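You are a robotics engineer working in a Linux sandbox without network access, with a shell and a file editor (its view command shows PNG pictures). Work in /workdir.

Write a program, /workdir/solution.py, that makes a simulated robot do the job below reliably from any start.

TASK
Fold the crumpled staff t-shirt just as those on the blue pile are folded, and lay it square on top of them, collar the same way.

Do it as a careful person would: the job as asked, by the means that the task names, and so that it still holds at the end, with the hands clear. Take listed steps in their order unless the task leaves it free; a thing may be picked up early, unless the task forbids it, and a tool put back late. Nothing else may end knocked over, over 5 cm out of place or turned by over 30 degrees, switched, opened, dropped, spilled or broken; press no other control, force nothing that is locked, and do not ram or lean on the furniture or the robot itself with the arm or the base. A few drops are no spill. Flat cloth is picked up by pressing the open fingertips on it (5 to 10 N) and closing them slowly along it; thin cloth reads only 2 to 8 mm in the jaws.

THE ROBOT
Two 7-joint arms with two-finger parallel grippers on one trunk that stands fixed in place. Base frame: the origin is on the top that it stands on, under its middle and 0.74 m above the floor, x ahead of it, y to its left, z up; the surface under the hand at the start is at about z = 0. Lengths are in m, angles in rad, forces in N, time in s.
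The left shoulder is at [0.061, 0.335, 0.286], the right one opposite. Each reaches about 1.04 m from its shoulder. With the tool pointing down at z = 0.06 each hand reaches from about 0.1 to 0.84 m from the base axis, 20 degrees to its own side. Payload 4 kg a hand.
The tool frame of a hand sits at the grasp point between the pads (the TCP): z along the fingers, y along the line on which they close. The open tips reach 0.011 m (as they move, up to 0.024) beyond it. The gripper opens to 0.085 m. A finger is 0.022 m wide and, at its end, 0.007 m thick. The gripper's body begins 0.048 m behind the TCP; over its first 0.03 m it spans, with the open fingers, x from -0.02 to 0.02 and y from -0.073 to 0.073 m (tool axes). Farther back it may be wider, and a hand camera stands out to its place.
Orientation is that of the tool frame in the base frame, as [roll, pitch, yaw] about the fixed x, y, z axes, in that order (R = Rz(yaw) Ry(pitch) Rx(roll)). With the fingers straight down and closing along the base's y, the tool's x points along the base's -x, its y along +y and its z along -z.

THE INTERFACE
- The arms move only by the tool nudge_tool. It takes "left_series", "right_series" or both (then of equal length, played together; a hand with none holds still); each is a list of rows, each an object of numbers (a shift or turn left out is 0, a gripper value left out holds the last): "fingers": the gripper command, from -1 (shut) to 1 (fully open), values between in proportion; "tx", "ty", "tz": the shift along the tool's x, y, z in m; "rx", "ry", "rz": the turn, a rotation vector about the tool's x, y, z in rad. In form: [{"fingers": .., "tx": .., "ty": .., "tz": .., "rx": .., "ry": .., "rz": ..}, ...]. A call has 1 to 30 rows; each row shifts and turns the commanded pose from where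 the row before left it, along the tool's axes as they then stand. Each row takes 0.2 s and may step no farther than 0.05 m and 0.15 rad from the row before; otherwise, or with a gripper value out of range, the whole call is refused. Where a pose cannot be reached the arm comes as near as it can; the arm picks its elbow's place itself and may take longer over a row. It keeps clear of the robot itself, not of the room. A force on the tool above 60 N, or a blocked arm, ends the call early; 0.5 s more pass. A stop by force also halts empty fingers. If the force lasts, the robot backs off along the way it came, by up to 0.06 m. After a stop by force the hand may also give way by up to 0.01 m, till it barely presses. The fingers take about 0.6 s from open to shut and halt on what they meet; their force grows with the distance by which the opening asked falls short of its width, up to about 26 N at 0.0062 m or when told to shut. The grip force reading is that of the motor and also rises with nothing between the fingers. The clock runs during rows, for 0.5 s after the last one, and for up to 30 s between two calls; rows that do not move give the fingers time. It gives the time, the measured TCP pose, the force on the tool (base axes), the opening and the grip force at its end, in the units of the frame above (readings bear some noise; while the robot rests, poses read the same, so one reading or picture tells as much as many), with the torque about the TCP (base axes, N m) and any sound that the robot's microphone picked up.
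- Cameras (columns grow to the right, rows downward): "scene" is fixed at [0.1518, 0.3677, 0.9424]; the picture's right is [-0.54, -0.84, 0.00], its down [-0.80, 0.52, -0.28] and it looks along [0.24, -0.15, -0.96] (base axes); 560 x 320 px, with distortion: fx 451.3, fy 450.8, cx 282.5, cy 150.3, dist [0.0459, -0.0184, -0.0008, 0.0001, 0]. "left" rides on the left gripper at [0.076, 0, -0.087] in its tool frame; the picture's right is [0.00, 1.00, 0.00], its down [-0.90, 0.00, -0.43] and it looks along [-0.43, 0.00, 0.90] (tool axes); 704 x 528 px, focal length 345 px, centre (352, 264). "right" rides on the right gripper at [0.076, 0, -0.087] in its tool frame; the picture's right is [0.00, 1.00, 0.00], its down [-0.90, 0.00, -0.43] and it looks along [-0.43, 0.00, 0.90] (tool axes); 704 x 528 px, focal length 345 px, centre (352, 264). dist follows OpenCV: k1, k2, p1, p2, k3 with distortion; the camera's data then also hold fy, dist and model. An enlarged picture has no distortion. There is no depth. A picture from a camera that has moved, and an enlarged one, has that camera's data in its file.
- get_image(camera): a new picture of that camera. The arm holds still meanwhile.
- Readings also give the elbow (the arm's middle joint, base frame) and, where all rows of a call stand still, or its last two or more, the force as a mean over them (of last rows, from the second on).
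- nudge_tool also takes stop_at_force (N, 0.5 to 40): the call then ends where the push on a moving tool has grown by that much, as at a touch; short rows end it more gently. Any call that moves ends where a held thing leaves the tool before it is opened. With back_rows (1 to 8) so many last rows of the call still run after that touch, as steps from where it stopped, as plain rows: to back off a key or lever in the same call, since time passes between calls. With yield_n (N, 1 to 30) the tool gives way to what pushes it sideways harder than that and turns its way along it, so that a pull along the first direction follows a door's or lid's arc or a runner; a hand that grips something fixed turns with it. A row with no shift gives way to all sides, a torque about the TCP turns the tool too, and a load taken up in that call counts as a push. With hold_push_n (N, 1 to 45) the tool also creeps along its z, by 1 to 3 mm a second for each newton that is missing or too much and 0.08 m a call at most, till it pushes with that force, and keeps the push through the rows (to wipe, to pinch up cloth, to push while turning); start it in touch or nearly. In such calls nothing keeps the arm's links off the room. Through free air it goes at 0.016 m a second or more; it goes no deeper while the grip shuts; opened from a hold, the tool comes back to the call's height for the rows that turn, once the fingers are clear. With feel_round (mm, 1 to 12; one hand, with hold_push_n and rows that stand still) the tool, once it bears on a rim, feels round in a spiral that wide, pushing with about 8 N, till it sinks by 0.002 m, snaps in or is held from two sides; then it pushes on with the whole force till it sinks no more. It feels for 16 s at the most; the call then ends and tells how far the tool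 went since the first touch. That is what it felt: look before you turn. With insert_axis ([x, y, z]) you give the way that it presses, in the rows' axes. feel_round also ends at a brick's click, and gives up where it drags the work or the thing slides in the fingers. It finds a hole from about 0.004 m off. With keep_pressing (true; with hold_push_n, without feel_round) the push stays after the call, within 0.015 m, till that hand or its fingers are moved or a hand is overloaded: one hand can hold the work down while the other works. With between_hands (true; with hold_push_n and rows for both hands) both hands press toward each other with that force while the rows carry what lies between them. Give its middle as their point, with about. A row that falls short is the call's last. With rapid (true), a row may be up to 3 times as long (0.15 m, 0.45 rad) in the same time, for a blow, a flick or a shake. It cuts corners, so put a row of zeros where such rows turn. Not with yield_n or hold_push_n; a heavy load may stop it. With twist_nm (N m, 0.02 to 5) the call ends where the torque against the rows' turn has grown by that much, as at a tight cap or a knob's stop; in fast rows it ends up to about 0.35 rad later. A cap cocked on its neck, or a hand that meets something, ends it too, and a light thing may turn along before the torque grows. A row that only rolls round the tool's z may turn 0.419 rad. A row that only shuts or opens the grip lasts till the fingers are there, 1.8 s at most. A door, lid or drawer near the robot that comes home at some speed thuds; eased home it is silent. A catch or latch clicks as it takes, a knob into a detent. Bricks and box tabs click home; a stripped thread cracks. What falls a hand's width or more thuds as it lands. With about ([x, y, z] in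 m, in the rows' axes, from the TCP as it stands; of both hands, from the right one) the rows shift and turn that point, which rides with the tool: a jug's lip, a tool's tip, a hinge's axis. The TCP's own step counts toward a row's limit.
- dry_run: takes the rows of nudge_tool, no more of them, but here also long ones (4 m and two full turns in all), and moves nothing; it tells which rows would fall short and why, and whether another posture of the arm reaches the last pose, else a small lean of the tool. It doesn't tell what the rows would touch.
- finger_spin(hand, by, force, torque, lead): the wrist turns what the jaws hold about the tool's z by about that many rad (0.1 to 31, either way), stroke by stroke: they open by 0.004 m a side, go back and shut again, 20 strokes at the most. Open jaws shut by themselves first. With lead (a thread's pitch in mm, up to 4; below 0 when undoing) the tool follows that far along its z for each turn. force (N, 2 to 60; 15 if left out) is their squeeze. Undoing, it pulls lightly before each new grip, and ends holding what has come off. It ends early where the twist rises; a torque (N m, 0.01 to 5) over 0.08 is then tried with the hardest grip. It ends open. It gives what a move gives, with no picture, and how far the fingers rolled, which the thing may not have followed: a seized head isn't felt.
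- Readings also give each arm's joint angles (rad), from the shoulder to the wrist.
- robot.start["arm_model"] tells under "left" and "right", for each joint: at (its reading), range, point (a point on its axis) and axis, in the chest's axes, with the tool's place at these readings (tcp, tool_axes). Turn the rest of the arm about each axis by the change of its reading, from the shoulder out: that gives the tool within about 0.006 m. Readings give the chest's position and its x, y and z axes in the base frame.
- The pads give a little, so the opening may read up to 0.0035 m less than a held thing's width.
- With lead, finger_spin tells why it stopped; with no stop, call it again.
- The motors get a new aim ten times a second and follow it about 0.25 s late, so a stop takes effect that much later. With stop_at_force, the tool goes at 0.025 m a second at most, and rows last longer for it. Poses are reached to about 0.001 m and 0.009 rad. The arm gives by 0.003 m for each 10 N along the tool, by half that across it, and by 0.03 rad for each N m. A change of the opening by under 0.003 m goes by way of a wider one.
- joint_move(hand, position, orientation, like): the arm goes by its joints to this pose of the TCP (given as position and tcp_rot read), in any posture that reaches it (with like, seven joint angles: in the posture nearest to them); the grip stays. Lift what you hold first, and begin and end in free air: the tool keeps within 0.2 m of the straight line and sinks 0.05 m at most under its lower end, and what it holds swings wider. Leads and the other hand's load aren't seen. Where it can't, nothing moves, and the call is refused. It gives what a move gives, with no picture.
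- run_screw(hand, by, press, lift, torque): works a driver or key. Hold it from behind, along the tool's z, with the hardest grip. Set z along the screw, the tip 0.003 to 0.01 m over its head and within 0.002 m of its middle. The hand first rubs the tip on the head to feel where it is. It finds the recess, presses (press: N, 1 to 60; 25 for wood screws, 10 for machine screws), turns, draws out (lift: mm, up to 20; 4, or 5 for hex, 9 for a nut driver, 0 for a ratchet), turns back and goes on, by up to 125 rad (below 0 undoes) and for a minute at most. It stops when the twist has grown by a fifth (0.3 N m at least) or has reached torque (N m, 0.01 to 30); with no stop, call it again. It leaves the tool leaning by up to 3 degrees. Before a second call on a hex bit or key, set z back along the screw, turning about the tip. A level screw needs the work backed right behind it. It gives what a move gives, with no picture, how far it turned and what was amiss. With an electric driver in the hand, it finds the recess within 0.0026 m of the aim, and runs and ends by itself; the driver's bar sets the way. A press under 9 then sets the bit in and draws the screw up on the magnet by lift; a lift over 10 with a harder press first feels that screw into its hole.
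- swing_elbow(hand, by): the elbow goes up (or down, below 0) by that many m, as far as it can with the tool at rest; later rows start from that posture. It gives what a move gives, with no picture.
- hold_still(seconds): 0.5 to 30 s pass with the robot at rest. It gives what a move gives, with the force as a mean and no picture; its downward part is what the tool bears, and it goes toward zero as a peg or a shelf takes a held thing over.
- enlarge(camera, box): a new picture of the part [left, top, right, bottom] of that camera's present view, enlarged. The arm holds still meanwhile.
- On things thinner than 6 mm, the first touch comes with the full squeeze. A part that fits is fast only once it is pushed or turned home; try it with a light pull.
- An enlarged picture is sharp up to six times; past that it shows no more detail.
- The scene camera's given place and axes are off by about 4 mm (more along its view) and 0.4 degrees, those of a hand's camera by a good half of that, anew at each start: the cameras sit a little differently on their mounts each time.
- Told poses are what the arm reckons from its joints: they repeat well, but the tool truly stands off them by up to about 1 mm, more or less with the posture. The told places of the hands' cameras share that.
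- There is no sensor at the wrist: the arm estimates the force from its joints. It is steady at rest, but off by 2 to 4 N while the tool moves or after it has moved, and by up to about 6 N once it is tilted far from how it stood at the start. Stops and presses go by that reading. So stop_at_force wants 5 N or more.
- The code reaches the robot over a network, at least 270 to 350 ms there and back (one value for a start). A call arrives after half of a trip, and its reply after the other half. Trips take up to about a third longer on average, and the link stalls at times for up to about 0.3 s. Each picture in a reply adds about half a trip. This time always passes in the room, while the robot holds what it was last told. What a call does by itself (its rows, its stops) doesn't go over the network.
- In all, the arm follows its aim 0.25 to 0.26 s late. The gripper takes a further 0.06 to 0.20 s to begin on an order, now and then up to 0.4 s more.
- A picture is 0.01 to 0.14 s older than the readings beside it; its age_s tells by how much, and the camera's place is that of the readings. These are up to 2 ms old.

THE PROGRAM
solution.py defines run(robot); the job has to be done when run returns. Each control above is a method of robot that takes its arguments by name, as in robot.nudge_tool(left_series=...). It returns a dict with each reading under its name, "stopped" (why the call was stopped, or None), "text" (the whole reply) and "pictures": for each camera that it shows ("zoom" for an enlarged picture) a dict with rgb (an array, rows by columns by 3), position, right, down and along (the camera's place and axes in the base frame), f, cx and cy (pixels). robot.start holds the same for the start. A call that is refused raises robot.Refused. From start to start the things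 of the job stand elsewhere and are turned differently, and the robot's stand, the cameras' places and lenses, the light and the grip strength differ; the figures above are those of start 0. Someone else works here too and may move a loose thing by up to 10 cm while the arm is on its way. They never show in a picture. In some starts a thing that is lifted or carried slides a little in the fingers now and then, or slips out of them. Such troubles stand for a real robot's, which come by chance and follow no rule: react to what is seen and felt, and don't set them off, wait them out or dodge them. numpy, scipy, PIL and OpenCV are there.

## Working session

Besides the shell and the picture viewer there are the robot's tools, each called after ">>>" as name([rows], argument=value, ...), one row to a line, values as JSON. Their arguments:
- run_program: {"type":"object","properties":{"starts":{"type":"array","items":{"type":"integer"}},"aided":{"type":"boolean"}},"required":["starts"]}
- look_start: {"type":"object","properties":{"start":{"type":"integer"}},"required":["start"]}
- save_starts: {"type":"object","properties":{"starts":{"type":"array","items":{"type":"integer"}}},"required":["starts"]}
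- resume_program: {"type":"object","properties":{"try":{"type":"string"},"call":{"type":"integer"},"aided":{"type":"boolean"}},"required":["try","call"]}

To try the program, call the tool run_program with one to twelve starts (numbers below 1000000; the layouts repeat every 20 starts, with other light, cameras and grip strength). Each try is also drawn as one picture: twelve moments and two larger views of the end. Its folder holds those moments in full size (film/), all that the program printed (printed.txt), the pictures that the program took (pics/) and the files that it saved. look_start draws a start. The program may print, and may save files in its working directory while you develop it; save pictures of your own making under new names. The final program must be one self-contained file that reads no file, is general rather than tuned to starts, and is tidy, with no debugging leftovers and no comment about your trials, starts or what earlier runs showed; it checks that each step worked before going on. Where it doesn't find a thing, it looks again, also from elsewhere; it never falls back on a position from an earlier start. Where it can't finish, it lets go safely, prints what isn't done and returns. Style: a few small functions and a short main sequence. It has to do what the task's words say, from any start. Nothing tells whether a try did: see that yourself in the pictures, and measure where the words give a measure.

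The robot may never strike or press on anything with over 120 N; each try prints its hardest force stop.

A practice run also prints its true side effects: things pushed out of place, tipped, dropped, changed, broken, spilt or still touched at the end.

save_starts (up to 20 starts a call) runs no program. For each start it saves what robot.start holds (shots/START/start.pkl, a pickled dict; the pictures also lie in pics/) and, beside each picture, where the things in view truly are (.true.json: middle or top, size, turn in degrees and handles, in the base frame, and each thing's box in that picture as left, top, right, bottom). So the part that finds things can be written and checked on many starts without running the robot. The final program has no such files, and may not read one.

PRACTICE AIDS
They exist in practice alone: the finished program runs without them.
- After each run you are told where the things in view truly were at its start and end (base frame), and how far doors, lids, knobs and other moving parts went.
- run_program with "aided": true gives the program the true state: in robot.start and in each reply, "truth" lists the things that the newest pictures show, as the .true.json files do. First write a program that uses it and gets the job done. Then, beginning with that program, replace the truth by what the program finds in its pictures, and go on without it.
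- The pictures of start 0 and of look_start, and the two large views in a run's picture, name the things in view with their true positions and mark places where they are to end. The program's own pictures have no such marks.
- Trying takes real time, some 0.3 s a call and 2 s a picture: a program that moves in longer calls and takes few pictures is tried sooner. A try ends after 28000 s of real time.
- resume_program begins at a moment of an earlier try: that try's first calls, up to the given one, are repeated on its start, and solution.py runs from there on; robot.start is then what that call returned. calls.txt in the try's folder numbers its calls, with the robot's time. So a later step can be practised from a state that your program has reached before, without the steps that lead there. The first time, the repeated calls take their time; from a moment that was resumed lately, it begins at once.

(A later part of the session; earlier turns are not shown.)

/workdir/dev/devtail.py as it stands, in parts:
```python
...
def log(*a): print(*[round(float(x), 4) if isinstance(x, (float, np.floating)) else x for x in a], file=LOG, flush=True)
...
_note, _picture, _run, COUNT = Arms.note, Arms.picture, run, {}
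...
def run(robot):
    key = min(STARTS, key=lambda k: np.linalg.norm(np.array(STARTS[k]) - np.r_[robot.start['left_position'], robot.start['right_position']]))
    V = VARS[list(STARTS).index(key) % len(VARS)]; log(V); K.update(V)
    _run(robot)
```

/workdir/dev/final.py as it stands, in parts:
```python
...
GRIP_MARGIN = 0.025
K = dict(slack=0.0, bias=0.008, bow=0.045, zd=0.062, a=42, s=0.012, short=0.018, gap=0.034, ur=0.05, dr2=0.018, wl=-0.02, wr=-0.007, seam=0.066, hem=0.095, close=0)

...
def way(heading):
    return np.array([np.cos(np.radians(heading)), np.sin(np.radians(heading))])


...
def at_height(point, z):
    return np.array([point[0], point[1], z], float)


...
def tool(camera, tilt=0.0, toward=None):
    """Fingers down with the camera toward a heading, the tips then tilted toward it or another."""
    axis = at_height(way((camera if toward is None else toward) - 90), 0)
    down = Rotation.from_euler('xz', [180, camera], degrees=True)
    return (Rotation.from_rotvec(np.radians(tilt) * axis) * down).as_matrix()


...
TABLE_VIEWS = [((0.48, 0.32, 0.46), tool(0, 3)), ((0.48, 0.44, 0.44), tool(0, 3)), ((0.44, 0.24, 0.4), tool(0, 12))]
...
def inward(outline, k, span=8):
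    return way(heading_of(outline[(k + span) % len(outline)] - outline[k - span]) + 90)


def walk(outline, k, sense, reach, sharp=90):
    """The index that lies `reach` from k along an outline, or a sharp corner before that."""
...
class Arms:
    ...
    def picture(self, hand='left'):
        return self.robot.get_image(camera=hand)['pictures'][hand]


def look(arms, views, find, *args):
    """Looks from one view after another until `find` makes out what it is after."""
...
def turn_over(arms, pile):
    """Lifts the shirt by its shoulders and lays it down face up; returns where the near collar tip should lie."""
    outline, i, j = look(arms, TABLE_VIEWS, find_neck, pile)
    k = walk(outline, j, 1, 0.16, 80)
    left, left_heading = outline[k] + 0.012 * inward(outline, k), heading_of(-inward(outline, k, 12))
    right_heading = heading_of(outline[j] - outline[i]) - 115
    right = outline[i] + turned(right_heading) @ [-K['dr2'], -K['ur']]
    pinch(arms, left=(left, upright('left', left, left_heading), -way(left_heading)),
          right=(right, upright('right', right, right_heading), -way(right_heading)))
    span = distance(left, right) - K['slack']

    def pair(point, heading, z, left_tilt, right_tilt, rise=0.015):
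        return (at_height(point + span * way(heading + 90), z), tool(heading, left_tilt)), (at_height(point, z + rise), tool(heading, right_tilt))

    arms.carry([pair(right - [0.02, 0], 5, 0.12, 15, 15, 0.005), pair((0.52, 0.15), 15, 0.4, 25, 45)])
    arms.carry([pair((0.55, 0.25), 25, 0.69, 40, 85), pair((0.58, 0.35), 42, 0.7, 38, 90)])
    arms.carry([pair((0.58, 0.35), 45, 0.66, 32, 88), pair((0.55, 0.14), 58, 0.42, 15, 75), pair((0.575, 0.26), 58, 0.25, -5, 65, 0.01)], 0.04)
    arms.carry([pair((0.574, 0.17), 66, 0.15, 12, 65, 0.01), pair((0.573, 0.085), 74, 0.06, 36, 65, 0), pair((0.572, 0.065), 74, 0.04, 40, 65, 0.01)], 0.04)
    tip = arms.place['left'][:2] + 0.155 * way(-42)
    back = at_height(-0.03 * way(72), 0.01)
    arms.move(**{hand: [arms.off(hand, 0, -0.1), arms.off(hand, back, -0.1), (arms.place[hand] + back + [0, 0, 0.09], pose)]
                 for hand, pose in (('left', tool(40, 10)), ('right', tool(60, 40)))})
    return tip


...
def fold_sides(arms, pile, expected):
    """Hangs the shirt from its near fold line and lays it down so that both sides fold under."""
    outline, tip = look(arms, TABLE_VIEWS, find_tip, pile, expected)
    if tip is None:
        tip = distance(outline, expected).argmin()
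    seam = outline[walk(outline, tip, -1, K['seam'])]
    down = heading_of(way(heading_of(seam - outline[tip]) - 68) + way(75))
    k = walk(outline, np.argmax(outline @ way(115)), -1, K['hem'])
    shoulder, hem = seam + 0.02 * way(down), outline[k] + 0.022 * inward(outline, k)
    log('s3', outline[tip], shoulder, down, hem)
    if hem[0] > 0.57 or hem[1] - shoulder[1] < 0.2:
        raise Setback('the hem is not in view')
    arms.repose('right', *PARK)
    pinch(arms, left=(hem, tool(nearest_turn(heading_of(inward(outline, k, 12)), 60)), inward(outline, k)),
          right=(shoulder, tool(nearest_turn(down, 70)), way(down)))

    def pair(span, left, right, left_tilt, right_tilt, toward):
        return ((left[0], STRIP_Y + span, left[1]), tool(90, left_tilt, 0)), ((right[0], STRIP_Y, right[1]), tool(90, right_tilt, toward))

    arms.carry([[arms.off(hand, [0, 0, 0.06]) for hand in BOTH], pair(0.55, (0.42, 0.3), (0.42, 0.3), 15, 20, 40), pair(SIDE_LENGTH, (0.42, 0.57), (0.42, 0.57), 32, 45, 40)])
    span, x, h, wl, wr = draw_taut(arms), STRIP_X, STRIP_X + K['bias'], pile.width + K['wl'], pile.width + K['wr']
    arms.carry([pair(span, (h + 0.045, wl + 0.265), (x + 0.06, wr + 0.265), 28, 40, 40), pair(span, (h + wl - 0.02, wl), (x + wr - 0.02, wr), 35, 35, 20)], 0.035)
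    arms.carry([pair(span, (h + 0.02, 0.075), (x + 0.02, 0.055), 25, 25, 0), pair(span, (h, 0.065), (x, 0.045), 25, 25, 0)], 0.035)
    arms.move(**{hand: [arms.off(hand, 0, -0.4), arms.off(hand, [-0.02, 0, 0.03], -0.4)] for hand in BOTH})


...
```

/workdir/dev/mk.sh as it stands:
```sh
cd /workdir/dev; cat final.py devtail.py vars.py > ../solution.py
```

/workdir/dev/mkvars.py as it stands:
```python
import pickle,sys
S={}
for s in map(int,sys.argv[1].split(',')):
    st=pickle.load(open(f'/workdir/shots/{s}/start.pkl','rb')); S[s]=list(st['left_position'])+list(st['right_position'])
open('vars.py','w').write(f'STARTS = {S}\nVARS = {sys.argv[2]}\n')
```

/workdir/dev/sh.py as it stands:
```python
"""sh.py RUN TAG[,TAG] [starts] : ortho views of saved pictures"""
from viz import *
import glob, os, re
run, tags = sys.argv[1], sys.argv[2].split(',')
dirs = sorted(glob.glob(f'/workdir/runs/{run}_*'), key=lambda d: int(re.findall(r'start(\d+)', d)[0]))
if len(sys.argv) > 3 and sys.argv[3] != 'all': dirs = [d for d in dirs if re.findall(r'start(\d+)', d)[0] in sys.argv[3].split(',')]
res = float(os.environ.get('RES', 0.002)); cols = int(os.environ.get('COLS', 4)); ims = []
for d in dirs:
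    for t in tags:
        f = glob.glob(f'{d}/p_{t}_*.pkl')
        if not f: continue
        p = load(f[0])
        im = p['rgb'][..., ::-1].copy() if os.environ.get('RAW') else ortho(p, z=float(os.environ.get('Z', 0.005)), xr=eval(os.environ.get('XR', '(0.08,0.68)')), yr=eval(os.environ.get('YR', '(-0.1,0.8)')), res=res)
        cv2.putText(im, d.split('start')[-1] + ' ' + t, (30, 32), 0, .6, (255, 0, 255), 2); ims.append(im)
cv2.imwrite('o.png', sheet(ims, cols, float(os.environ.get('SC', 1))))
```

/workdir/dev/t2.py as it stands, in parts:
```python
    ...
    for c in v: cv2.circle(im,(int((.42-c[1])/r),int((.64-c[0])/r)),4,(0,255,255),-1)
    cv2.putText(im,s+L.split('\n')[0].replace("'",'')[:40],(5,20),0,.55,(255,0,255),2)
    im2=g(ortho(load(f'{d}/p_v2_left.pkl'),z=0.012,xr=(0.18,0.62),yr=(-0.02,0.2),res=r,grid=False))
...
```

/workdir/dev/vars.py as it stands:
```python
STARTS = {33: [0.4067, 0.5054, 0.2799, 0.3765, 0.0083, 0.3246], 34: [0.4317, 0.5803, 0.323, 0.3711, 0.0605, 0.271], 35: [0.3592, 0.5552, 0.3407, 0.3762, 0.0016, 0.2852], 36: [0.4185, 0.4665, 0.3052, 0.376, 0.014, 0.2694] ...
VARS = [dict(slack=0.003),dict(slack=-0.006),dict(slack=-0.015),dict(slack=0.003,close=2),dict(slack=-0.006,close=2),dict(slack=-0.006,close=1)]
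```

View /workdir/dev/o.png

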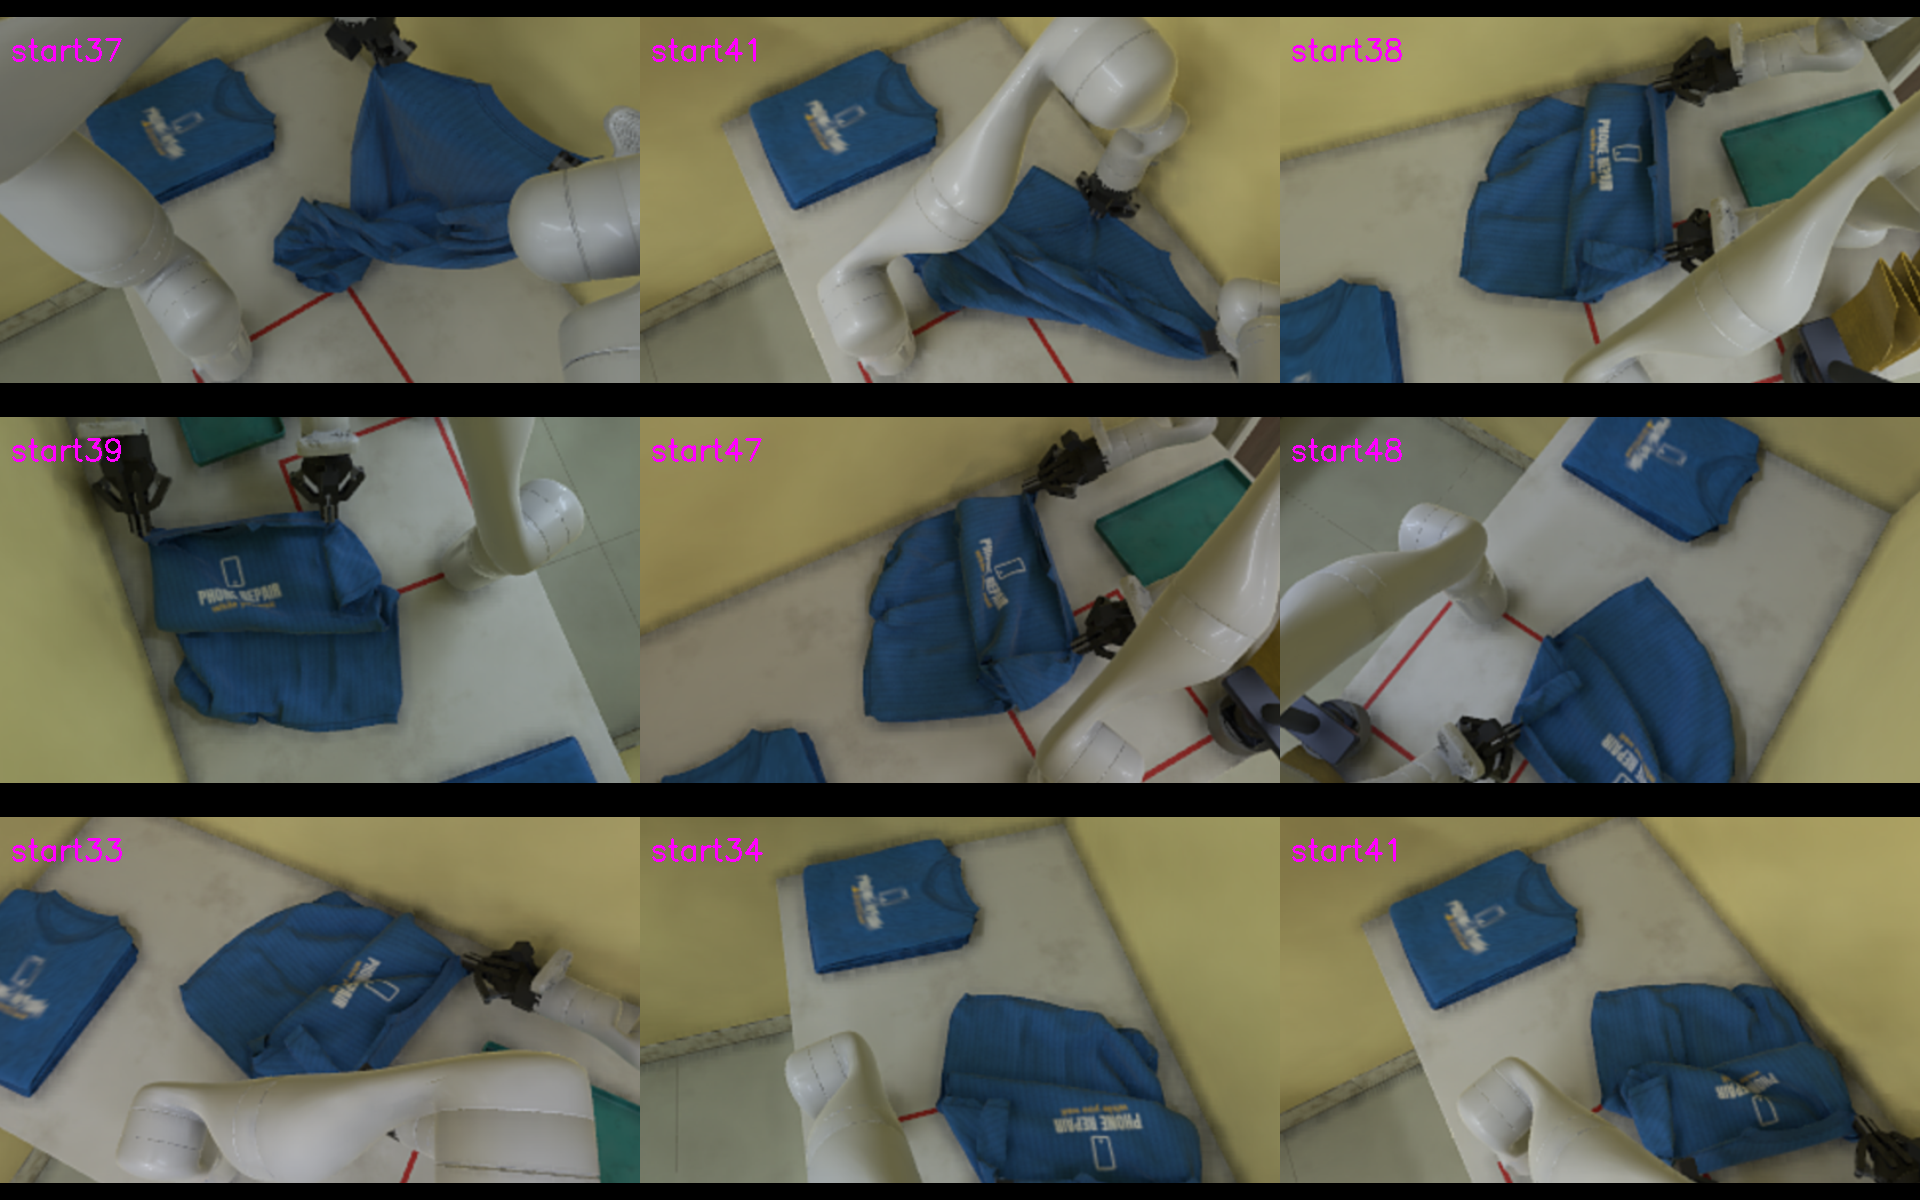

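```bash
cd /workdir/dev; cp final.py old/final_018.py; python3 - <<'EOF'
s=open('final.py').read()
def rep(a,b):
    global s
    assert s.count(a)==1,(s.count(a),a)
    s=s.replace(a,b)
rep("hem=0.095, close=0)","hem=0.095, close=0, ul=0.16, ze=0.08, tl=60, tr=80, stop=0, dl=0.012)")
rep("k = walk(outline, j, 1, 0.16, 80)","k = walk(outline, j, 1, K['ul'], 80)")
rep("outline[k] + 0.012 * inward(outline, k), heading_of","outline[k] + K['dl'] * inward(outline, k), heading_of")
rep("""pair((0.573, 0.085), 74, 0.06, 36, 65, 0), pair((0.572, 0.065), 74, 0.04, 40, 65, 0.01)], 0.04)
    tip = arms.place['left'][:2] + 0.155 * way(-42)
""","""pair((0.573, 0.085), 74, K['ze'] + 0.02, K['tl'] - 10, K['tr'], 0), pair((0.572, 0.065), 74, K['ze'], K['tl'], K['tr'], 0.005)], 0.04)
    arms.picture()
    tip = arms.place['left'][:2] + (K['ul'] - 0.005) * way(-42)
""")
rep("""    outline, tip = look(arms, TABLE_VIEWS, find_tip, pile, expected)
""","""    outline, tip = look(arms, TABLE_VIEWS, find_tip, pile, expected)
    if K['stop']: log('s3', outline[tip or 0], expected); raise SystemExit
""")
open('final.py','w').write(s)
s=open('devtail.py').read()
s=s.replace("    _run(robot)\n","    try: _run(robot)\n    except SystemExit: pass\n")
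open('devtail.py','w').write(s)
EOF
python3 mkvars.py 33,34,35,36,37,38,39,41,47,48,50,52 "[dict(stop=1,**d) for d in [dict(slack=0.003),dict(slack=0,ul=0.125),dict(slack=-0.015,ze=0.12,tl=65,tr=85),dict(slack=0.003,close=2,ul=0.125),dict(slack=-0.006,close=2,ze=0.12,tl=65,tr=85),dict(slack=-0.006,close=1),dict(slack=0,ul=0.125,ze=0.06,tl=55),dict(slack=0,ul=0.125,ur=0.04),dict(slack=0,ul=0.125,dl=0.005),dict(slack=0.003,close=2,ze=0.06,tl=55),dict(slack=0,dl=0.005),dict(slack=-0.006,close=1,ze=0.1,tl=70,tr=90)]]"; sh mk.sh; python3 mock.py 33 34 35 39 52;  grep turn_over /tmp/mock/log.txt | tail -5 | cut -c1-260
```

```text
=== start 33
sim time 63
=== start 34
sim time 63
=== start 35
   WARN call 29 {'left j4': 2.49, 'left j7': -3.03, 'left fore envelopes': -0.0, 'left wrist envelopes': 0.003}
   WARN call 31 {'left fore envelopes': -0.008, 'left wrist envelopes': -0.005, 'left j7': -3.02}
sim time 63
=== start 39
sim time 63
=== start 52
   WARN call 29 {'left j7': -3.0, 'left fore envelopes': 0.004, 'left wrist envelopes': 0.008}
   WARN call 31 {'left fore envelopes': -0.011, 'left wrist envelopes': -0.008}
sim time 63
  [turn_over/<module>] real 2 t 44.5 | l [0.4334, 0.4732, 0.4] F [0, 0, 0] o 0.004 q [-0.1, -0.1, 0.2, 1.8, -0.0, 1.1, 0.1] | r [0.52, 0.15, 0.415] F [0, 0, 0] o 0.004 q [1.3, 0.4, 0.4, 1.2, 0.4, 0.9, -0.9] 
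  [turn_over/<module>] real 2 t 47.4 | l [0.3562, 0.5986, 0.7] F [0, 0, 0] o 0.004 q [-0.3, -0.0, 0.5, 0.7, -0.0, 1.8, 0.0] | r [0.58, 0.35, 0.715] F [0, 0, 0] o 0.004 q [1.1, 0.6, 0.2, 0.6, 0.6, 0.4, -0.6] 
  [turn_over/<module>] real 2 t 51.8 | l [0.2913, 0.4372, 0.25] F [0, 0, 0] o 0.004 q [-0.2, -0.0, 0.2, 2.1, -0.0, 1.2, -0.5] | r [0.575, 0.26, 0.26] F [0, 0, 0] o 0.004 q [0.7, 0.7, -0.1, 1.6, 0.6, -0.3, -0.4] 
  [turn_over/<module>] real 2 t 55.5 | l [0.2504, 0.1573, 0.1] F [0, 0, 0] o 0.004 q [1.3, 1.0, -0.0, 1.8, 0.5, 1.5, -3.0] | r [0.572, 0.065, 0.105] F [0, 0, 0] o 0.004 q [0.2, 1.3, -0.1, 1.8, 1.1, -1.4, -0.1] 
  [turn_over/<module>] real 2 t 59.0 | l [0.2411, 0.1287, 0.2] F [0, 0, 0] o 0.038250000000000006 q [0.9, 0.1, -0.2, 2.2, 0.2, 0.9, -1.9] | r [0.5628, 0.0365, 0.205] F [0, 0, 0] o 0.038250000000000006 q [0.6, 0.5, 0.2, 1.8, 2.0, -0.5, -1.6] 
```

```bash
cd /workdir/dev; python3 - <<'EOF'
s=open('final.py').read()
def rep(a,b):
    global s
    assert s.count(a)==1,(s.count(a),a)
    s=s.replace(a,b)
rep("tool(heading, left_tilt)), (at_height(point, z + rise)","tool(heading, left_tilt, heading + K['side'] * (heading > 70))), (at_height(point, z + rise)")
rep("stop=0, dl=0.012)","stop=0, dl=0.012, side=14)")
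open('final.py','w').write(s)
EOF
sh mk.sh; for s in 33 34 35 39 48 52; do python3 mock.py $s;  grep turn_over /tmp/mock/log.txt | tail -2 | head -1 | cut -c1-260; done; grep -h turn_over ../runs/018_start*/log.txt | grep ', 0.03[0-9]*\] F' | grep -v pinch | cut -c40-150
```

```text
=== start 33
sim time 63
  [turn_over/<module>] real 2 t 55.9 | l [0.2591, 0.1547, 0.08] F [0, 0, 0] o 0.004 q [1.0, 1.0, -0.2, 1.7, 0.5, 1.5, -2.9] | r [0.572, 0.065, 0.085] F [0, 0, 0] o 0.004 q [0.2, 1.2, -0.1, 1.8, 1.1, -1.3, -0.1] 
=== start 34
sim time 63
  [turn_over/<module>] real 2 t 55.9 | l [0.2879, 0.1465, 0.08] F [0, 0, 0] o 0.004 q [1.1, 1.0, -0.1, 1.6, 0.5, 1.5, -2.7] | r [0.572, 0.065, 0.085] F [0, 0, 0] o 0.004 q [0.2, 1.2, -0.1, 1.8, 1.1, -1.3, -0.1] 
=== start 35
   WARN call 29 {'left j4': 2.49}
sim time 63
  [turn_over/<module>] real 2 t 56.1 | l [0.2417, 0.1597, 0.12] F [0, 0, 0] o 0.004 q [1.0, 1.0, -0.3, 1.7, 0.5, 1.7, -2.9] | r [0.572, 0.065, 0.125] F [0, 0, 0] o 0.004 q [0.2, 1.1, -0.1, 1.8, 1.1, -1.3, -0.1] 
=== start 39
sim time 63
  [turn_over/<module>] real 2 t 55.9 | l [0.2878, 0.1465, 0.06] F [0, 0, 0] o 0.004 q [1.0, 1.0, -0.1, 1.7, 0.5, 1.4, -2.7] | r [0.572, 0.065, 0.065] F [0, 0, 0] o 0.004 q [0.2, 1.2, -0.0, 1.8, 1.1, -1.3, -0.1] 
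=== start 48
sim time 62
  [turn_over/<module>] real 2 t 55.5 | l [0.259, 0.1547, 0.06] F [0, 0, 0] o 0.004 q [1.0, 1.0, -0.2, 1.8, 0.5, 1.4, -2.9] | r [0.572, 0.065, 0.065] F [0, 0, 0] o 0.004 q [0.2, 1.2, -0.0, 1.8, 1.1, -1.3, -0.1] 
=== start 52
   WARN call 31 {'left wrist bottle': 0.01}
sim time 63
  [turn_over/<module>] real 2 t 55.5 | l [0.2504, 0.1572, 0.1] F [0, 0, 0] o 0.004 q [1.0, 1.1, -0.2, 1.6, 0.5, 1.7, -2.9] | r [0.572, 0.065, 0.105] F [0, 0, 0] o 0.004 q [0.2, 1.3, -0.1, 1.8, 1.1, -1.4, -0.1] 
 | l [0.2777, 0.1498, 0.039] F [0.4, -0.2, -3.8] o 0.0041 q [1.3, 0.8, 0.1, 2.0, 0.4, 0.9, -2.8] | r [0.5703, 0
 | l [0.2588, 0.155, 0.0398] F [2.1, 0.6, 0.9] o 0.0036 q [1.3, 0.8, 0.1, 2.0, 0.4, 0.9, -2.8] | r [0.5708, 0.0
 | l [0.2367, 0.1604, 0.0397] F [6.0, -1.4, 1.5] o 0.0032 q [1.2, 0.8, -0.0, 2.1, 0.5, 0.9, -3.0] | r [0.572, 0
 | l [0.2571, 0.1566, 0.0395] F [-1.4, -0.7, 0.4] o 0.0041 q [1.3, 0.8, 0.2, 2.1, 0.4, 0.9, -2.8] | r [0.5728, 
```

>>> run_program(starts=[33,34,35,36,37,38,39,41,47,48,50,52])

```text
start 33: the program ran to its end; ended at 87 s after 33 calls; force stops 0; side effects: none; picture: runs/019_start33/film.png
truly, at the start (base frame, m): crumpled staff t-shirt middle [0.268, 0.446, 0.022], its own corners (two of the hem, then the upper outer ends) [[0.164, 0.546, 0.002], [0.148, 0.414, 0.001], [0.157, 0.561, 0.025], [0.356, 0.45, 0.027]], the middle of its top edge [0.479, 0.534, 0.002], 27% lying open; folded staff t-shirt middle [0.195, 0.802, 0.029], turned -89.0 degrees
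truly, at the end (base frame, m): crumpled staff t-shirt middle [0.433, 0.256, 0.014], its own corners (two of the hem, then the upper outer ends) [[0.571, 0.334, 0.002], [0.307, 0.549, 0.002], [0.249, 0.282, 0.025], [0.551, 0.171, 0.02]], the middle of its top edge [0.482, 0.126, 0.006], 45% lying open

start 34: the program ran to its end; ended at 94 s after 33 calls; force stops 0; side effects: none; picture: runs/019_start34/film.png
truly, at the start (base frame, m): crumpled staff t-shirt middle [0.295, 0.473, 0.021], its own corners (two of the hem, then the upper outer ends) [[0.196, 0.579, 0.002], [0.173, 0.448, 0.001], [0.191, 0.594, 0.025], [0.383, 0.472, 0.027]], the middle of its top edge [0.51, 0.549, 0.002], 27% lying open; folded staff t-shirt middle [0.195, 0.802, 0.029], turned -89.0 degrees
truly, at the end (base frame, m): crumpled staff t-shirt middle [0.43, 0.258, 0.018], its own corners (two of the hem, then the upper outer ends) [[0.585, 0.289, 0.002], [0.326, 0.549, 0.002], [0.297, 0.318, 0.037], [0.576, 0.196, 0.029]], the middle of its top edge [0.446, 0.143, 0.014], 40% lying open

start 35: the program ran to its end; ended at 93 s after 33 calls; force stops 0; side effects: none; picture: runs/019_start35/film.png
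truly, at the start (base frame, m): crumpled staff t-shirt middle [0.279, 0.435, 0.021], its own corners (two of the hem, then the upper outer ends) [[0.199, 0.556, 0.002], [0.154, 0.43, 0.001], [0.196, 0.571, 0.025], [0.366, 0.42, 0.027]], the middle of its top edge [0.504, 0.475, 0.002], 27% lying open; folded staff t-shirt middle [0.195, 0.802, 0.029], turned -89.0 degrees; folded staff t-shirt middle [0.201, 0.794, 0.009], turned -91.0 degrees
truly, at the end (base frame, m): crumpled staff t-shirt middle [0.415, 0.25, 0.017], its own corners (two of the hem, then the upper outer ends) [[0.581, 0.333, 0.003], [0.301, 0.519, 0.005], [0.26, 0.287, 0.034], [0.467, 0.205, 0.012]], the middle of its top edge [0.454, 0.125, 0.008], 41% lying open

start 36: the program ran to its end; ended at 93 s after 33 calls; force stops 0; side effects: none; picture: runs/019_start36/film.png
truly, at the start (base frame, m): crumpled staff t-shirt middle [0.26, 0.445, 0.022], its own corners (two of the hem, then the upper outer ends) [[0.151, 0.54, 0.002], [0.142, 0.407, 0.001], [0.144, 0.554, 0.025], [0.348, 0.453, 0.027]], the middle of its top edge [0.467, 0.543, 0.002], 27% lying open
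truly, at the end (base frame, m): crumpled staff t-shirt middle [0.44, 0.25, 0.016], its own corners (two of the hem, then the upper outer ends) [[0.59, 0.301, 0.002], [0.344, 0.518, 0.002], [0.29, 0.302, 0.031], [0.574, 0.202, 0.035]], the middle of its top edge [0.46, 0.109, 0.008], 41% lying open

start 37: the program ran to its end; ended at 88 s after 33 calls; force stops 0; side effects: none; picture: runs/019_start37/film.png
truly, at the start (base frame, m): crumpled staff t-shirt middle [0.262, 0.469, 0.021], its own corners (two of the hem, then the upper outer ends) [[0.158, 0.569, 0.002], [0.142, 0.437, 0.001], [0.151, 0.584, 0.025], [0.35, 0.473, 0.027]], the middle of its top edge [0.473, 0.557, 0.002], 27% lying open
truly, at the end (base frame, m): crumpled staff t-shirt middle [0.428, 0.253, 0.015], its own corners (two of the hem, then the upper outer ends) [[0.597, 0.332, 0.002], [0.312, 0.556, 0.002], [0.256, 0.259, 0.02], [0.512, 0.209, 0.018]], the middle of its top edge [0.46, 0.135, 0.008], 44% lying open

start 38: the program ran to its end; ended at 91 s after 33 calls; force stops 0; side effects: none; picture: runs/019_start38/film.png
truly, at the start (base frame, m): crumpled staff t-shirt middle [0.286, 0.455, 0.021], its own corners (two of the hem, then the upper outer ends) [[0.181, 0.554, 0.002], [0.166, 0.422, 0.001], [0.175, 0.569, 0.025], [0.374, 0.459, 0.027]], the middle of its top edge [0.497, 0.544, 0.002], 27% lying open
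truly, at the end (base frame, m): crumpled staff t-shirt middle [0.438, 0.249, 0.017], its own corners (two of the hem, then the upper outer ends) [[0.594, 0.313, 0.002], [0.322, 0.511, 0.004], [0.247, 0.294, 0.036], [0.535, 0.187, 0.035]], the middle of its top edge [0.478, 0.124, 0.007], 41% lying open

start 39: the program ran to its end; ended at 87 s after 33 calls; force stops 0; side effects: none; picture: runs/019_start39/film.png
truly, at the start (base frame, m): crumpled staff t-shirt middle [0.258, 0.474, 0.021], its own corners (two of the hem, then the upper outer ends) [[0.158, 0.579, 0.002], [0.136, 0.448, 0.001], [0.152, 0.594, 0.025], [0.346, 0.474, 0.027]], the middle of its top edge [0.473, 0.553, 0.002], 26% lying open
truly, at the end (base frame, m): crumpled staff t-shirt middle [0.459, 0.252, 0.02], its own corners (two of the hem, then the upper outer ends) [[0.587, 0.309, 0.001], [0.33, 0.496, 0.003], [0.294, 0.326, 0.029], [0.51, 0.22, 0.033]], the middle of its top edge [0.477, 0.124, 0.004], 39% lying open

start 41: the program ran to its end; ended at 97 s after 33 calls; force stops 0; side effects: none; picture: runs/019_start41/film.png
truly, at the start (base frame, m): crumpled staff t-shirt middle [0.264, 0.473, 0.021], its own corners (two of the hem, then the upper outer ends) [[0.158, 0.571, 0.002], [0.144, 0.439, 0.001], [0.151, 0.586, 0.025], [0.352, 0.479, 0.027]], the middle of its top edge [0.474, 0.565, 0.002], 27% lying open; folded staff t-shirt middle [0.195, 0.802, 0.029], turned -89.0 degrees
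truly, at the end (base frame, m): crumpled staff t-shirt middle [0.449, 0.254, 0.016], its own corners (two of the hem, then the upper outer ends) [[0.595, 0.318, 0.002], [0.34, 0.533, 0.004], [0.238, 0.309, 0.026], [0.522, 0.218, 0.038]], the middle of its top edge [0.451, 0.043, 0.002], 46% lying open

start 47: the program ran to its end; ended at 85 s after 33 calls; force stops 0; side effects: none; picture: runs/019_start47/film.png
truly, at the start (base frame, m): crumpled staff t-shirt middle [0.231, 0.472, 0.021], its own corners (two of the hem, then the upper outer ends) [[0.129, 0.575, 0.002], [0.11, 0.443, 0.001], [0.123, 0.589, 0.025], [0.319, 0.473, 0.027]], the middle of its top edge [0.444, 0.554, 0.002], 27% lying open; folded staff t-shirt middle [0.195, 0.802, 0.029], turned -89.0 degrees
truly, at the end (base frame, m): crumpled staff t-shirt middle [0.438, 0.255, 0.018], its own corners (two of the hem, then the upper outer ends) [[0.593, 0.298, 0.002], [0.348, 0.548, 0.004], [0.325, 0.319, 0.041], [0.505, 0.204, 0.039]], the middle of its top edge [0.453, 0.051, 0.002], 43% lying open

start 48: the program ran to its end; ended at 83 s after 33 calls; force stops 0; side effects: none; picture: runs/019_start48/film.png
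truly, at the start (base frame, m): crumpled staff t-shirt middle [0.289, 0.446, 0.021], its own corners (two of the hem, then the upper outer ends) [[0.204, 0.563, 0.002], [0.166, 0.435, 0.001], [0.2, 0.578, 0.025], [0.377, 0.435, 0.027]], the middle of its top edge [0.513, 0.497, 0.002], 27% lying open
truly, at the end (base frame, m): crumpled staff t-shirt middle [0.439, 0.26, 0.017], its own corners (two of the hem, then the upper outer ends) [[0.574, 0.337, 0.001], [0.316, 0.519, 0.004], [0.205, 0.29, 0.016], [0.532, 0.189, 0.03]], the middle of its top edge [0.471, 0.12, 0.01], 43% lying open

start 50: the program ran to its end; ended at 86 s after 33 calls; force stops 0; side effects: none; picture: runs/019_start50/film.png
truly, at the start (base frame, m): crumpled staff t-shirt middle [0.279, 0.462, 0.021], its own corners (two of the hem, then the upper outer ends) [[0.176, 0.563, 0.002], [0.158, 0.432, 0.001], [0.169, 0.578, 0.025], [0.367, 0.465, 0.027]], the middle of its top edge [0.491, 0.548, 0.002], 27% lying open; folded staff t-shirt middle [0.195, 0.802, 0.029], turned -89.0 degrees
truly, at the end (base frame, m): crumpled staff t-shirt middle [0.431, 0.26, 0.016], its own corners (two of the hem, then the upper outer ends) [[0.606, 0.33, 0.002], [0.312, 0.532, 0.005], [0.274, 0.299, 0.033], [0.571, 0.208, 0.031]], the middle of its top edge [0.442, 0.107, 0.007], 42% lying open

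start 52: the program ran to its end; ended at 84 s after 33 calls; force stops 0; side effects: none; picture: runs/019_start52/film.png
truly, at the start (base frame, m): crumpled staff t-shirt middle [0.269, 0.48, 0.021], its own corners (two of the hem, then the upper outer ends) [[0.168, 0.584, 0.002], [0.148, 0.453, 0.001], [0.162, 0.599, 0.025], [0.357, 0.481, 0.027]], the middle of its top edge [0.483, 0.561, 0.002], 27% lying open; folded staff t-shirt middle [0.195, 0.802, 0.029], turned -89.0 degrees; folded staff t-shirt middle [0.201, 0.794, 0.009], turned -91.0 degrees
truly, at the end (base frame, m): crumpled staff t-shirt middle [0.424, 0.258, 0.017], its own corners (two of the hem, then the upper outer ends) [[0.58, 0.352, 0.001], [0.313, 0.518, 0.002], [0.237, 0.283, 0.042], [0.53, 0.18, 0.029]], the middle of its top edge [0.46, 0.114, 0.007], 42% lying open
```

```bash
cd /workdir/dev; sed -i "s/L.split('\\\\n')\[0\].replace(\"'\",'')\[:40\]/L.split('\\\\n')[0].replace(\"'\",'').replace(' ','').replace('stop:1,','')[:60]/; s/0,.55,(255,0,255),2/0,.45,(255,0,255),1/" t2.py; python3 t2.py 019; RAW=1 SC=0.68 python3 sh.py 019 v1b; for s in 33 38; do grep -h 'pinch/turn' ../runs/01[89]_start$s/log.txt | cut -c1-200; done
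```

```text
  [pinch/turn_over] real 477 t 54.6 | l [0.5309, 0.3562, 0.1308] F [-0.4, 0.2, -0.2] o 0.0429 q [0.1, 0.6, 0.2, 1.7, -0.1, 0.9, -0.3] | r [0.5688, 0.0308, 0.133] F [1.0, -1.1, -1.0] o 0.0422 q [1.0, 0
  [pinch/turn_over] real 491 t 56.8 | l [0.533, 0.3557, 0.0309] F [-0.6, -0.1, -1.0] o 0.0429 q [0.0, 0.8, 0.2, 1.8, -0.2, 0.6, -0.2] | r [0.5691, 0.0312, 0.0331] F [0.3, -3.3, -1.3] o 0.0422 q [1.0, 
  [pinch/turn_over] real 562 t 59.0 | l [0.534, 0.356, 0.0259] F [0.0, -0.3, 7.4] o 0.0275 q [0.0, 0.8, 0.1, 1.8, -0.2, 0.6, -0.2] | r [0.5733, 0.0322, 0.027] F [-1.1, -0.3, 7.5] o 0.0288 q [1.0, 1.0,
  [pinch/turn_over] real 757 t 65.5 | l [0.5344, 0.3548, 0.0264] F [-1.5, -2.7, 6.9] o 0.0038 q [0.0, 0.8, 0.1, 1.8, -0.2, 0.6, -0.2] | r [0.5742, 0.0333, 0.0274] F [1.1, 3.1, 6.7] o 0.0035 q [1.0, 1.
  [pinch/turn_over] real 408 t 52.4 | l [0.5318, 0.3536, 0.1312] F [1.4, 0.4, -1.0] o 0.0422 q [0.1, 0.6, 0.2, 1.7, -0.1, 0.9, -0.3] | r [0.5622, 0.0282, 0.1333] F [0.8, -1.8, -0.9] o 0.0422 q [1.0, 0
  [pinch/turn_over] real 428 t 54.7 | l [0.5305, 0.3551, 0.03] F [0.3, 0.8, 0.1] o 0.0422 q [0.0, 0.8, 0.2, 1.8, -0.2, 0.6, -0.2] | r [0.5616, 0.0283, 0.0318] F [0.1, -1.5, -0.6] o 0.0422 q [0.9, 1.0,
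  [pinch/turn_over] real 500 t 56.9 | l [0.5324, 0.3553, 0.0258] F [0.3, 0.6, 6.7] o 0.0275 q [0.0, 0.8, 0.2, 1.8, -0.2, 0.6, -0.2] | r [0.5658, 0.0294, 0.0269] F [-1.1, -0.4, 7.7] o 0.0288 q [0.9, 1.
  [pinch/turn_over] real 714 t 63.4 | l [0.5324, 0.3544, 0.0264] F [-0.4, -1.5, 7.1] o 0.0048 q [0.0, 0.8, 0.2, 1.8, -0.2, 0.6, -0.2] | r [0.5662, 0.0307, 0.0274] F [1.9, 2.3, 7.3] o 0.0038 q [0.9, 1.
  [pinch/turn_over] real 531 t 57.0 | l [0.5351, 0.3635, 0.132] F [0.0, -1.7, 0.3] o 0.0428 q [0.1, 0.6, 0.3, 1.7, -0.2, 0.9, -0.2] | r [0.5626, 0.0343, 0.1325] F [-0.1, 0.5, -0.9] o 0.0424 q [1.0, 0.
  [pinch/turn_over] real 546 t 59.2 | l [0.5345, 0.3616, 0.03] F [-0.3, -0.5, 2.9] o 0.0428 q [0.1, 0.8, 0.2, 1.8, -0.2, 0.7, -0.2] | r [0.5638, 0.0338, 0.0321] F [-0.3, 0.5, -0.9] o 0.0424 q [1.0, 1.
  [pinch/turn_over] real 590 t 60.7 | l [0.5342, 0.3614, 0.0269] F [-0.9, -1.3, 1.1] o 0.0428 q [0.1, 0.8, 0.2, 1.8, -0.3, 0.6, -0.2] | r [0.5664, 0.0336, 0.0253] F [-1.2, 0.7, 3.7] o 0.0428 q [0.9, 1
  [pinch/turn_over] real 764 t 66.5 | l [0.5364, 0.3602, 0.0262] F [-0.2, -2.0, 7.0] o 0.0056 q [0.1, 0.8, 0.2, 1.8, -0.3, 0.6, -0.2] | r [0.5679, 0.0352, 0.0273] F [-1.0, 1.1, 7.0] o 0.004 q [0.9, 1.
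  [pinch/turn_over] real 494 t 57.9 | l [0.527, 0.356, 0.1303] F [-0.1, -2.1, -0.2] o 0.0424 q [0.1, 0.6, 0.3, 1.7, -0.2, 0.9, -0.3] | r [0.5596, 0.0311, 0.1321] F [0.6, 0.3, 0.1] o 0.0424 q [0.9, 0.8
  [pinch/turn_over] real 510 t 60.1 | l [0.5286, 0.3558, 0.0304] F [-0.7, -1.0, 1.3] o 0.0424 q [0.1, 0.8, 0.2, 1.8, -0.3, 0.7, -0.2] | r [0.5606, 0.0318, 0.0325] F [-0.1, 1.0, -0.9] o 0.0424 q [0.9, 
  [pinch/turn_over] real 550 t 61.5 | l [0.5281, 0.3557, 0.0252] F [-0.2, 0.5, 2.3] o 0.0424 q [0.1, 0.8, 0.2, 1.8, -0.3, 0.6, -0.2] | r [0.5622, 0.0312, 0.0256] F [-2.2, 0.9, 2.7] o 0.0424 q [0.9, 1.
  [pinch/turn_over] real 781 t 67.4 | l [0.5297, 0.3546, 0.026] F [-1.6, -1.2, 8.0] o 0.0056 q [0.1, 0.8, 0.2, 1.8, -0.3, 0.6, -0.2] | r [0.5631, 0.0333, 0.0272] F [-1.8, 1.0, 6.9] o 0.0043 q [0.9, 1.
```

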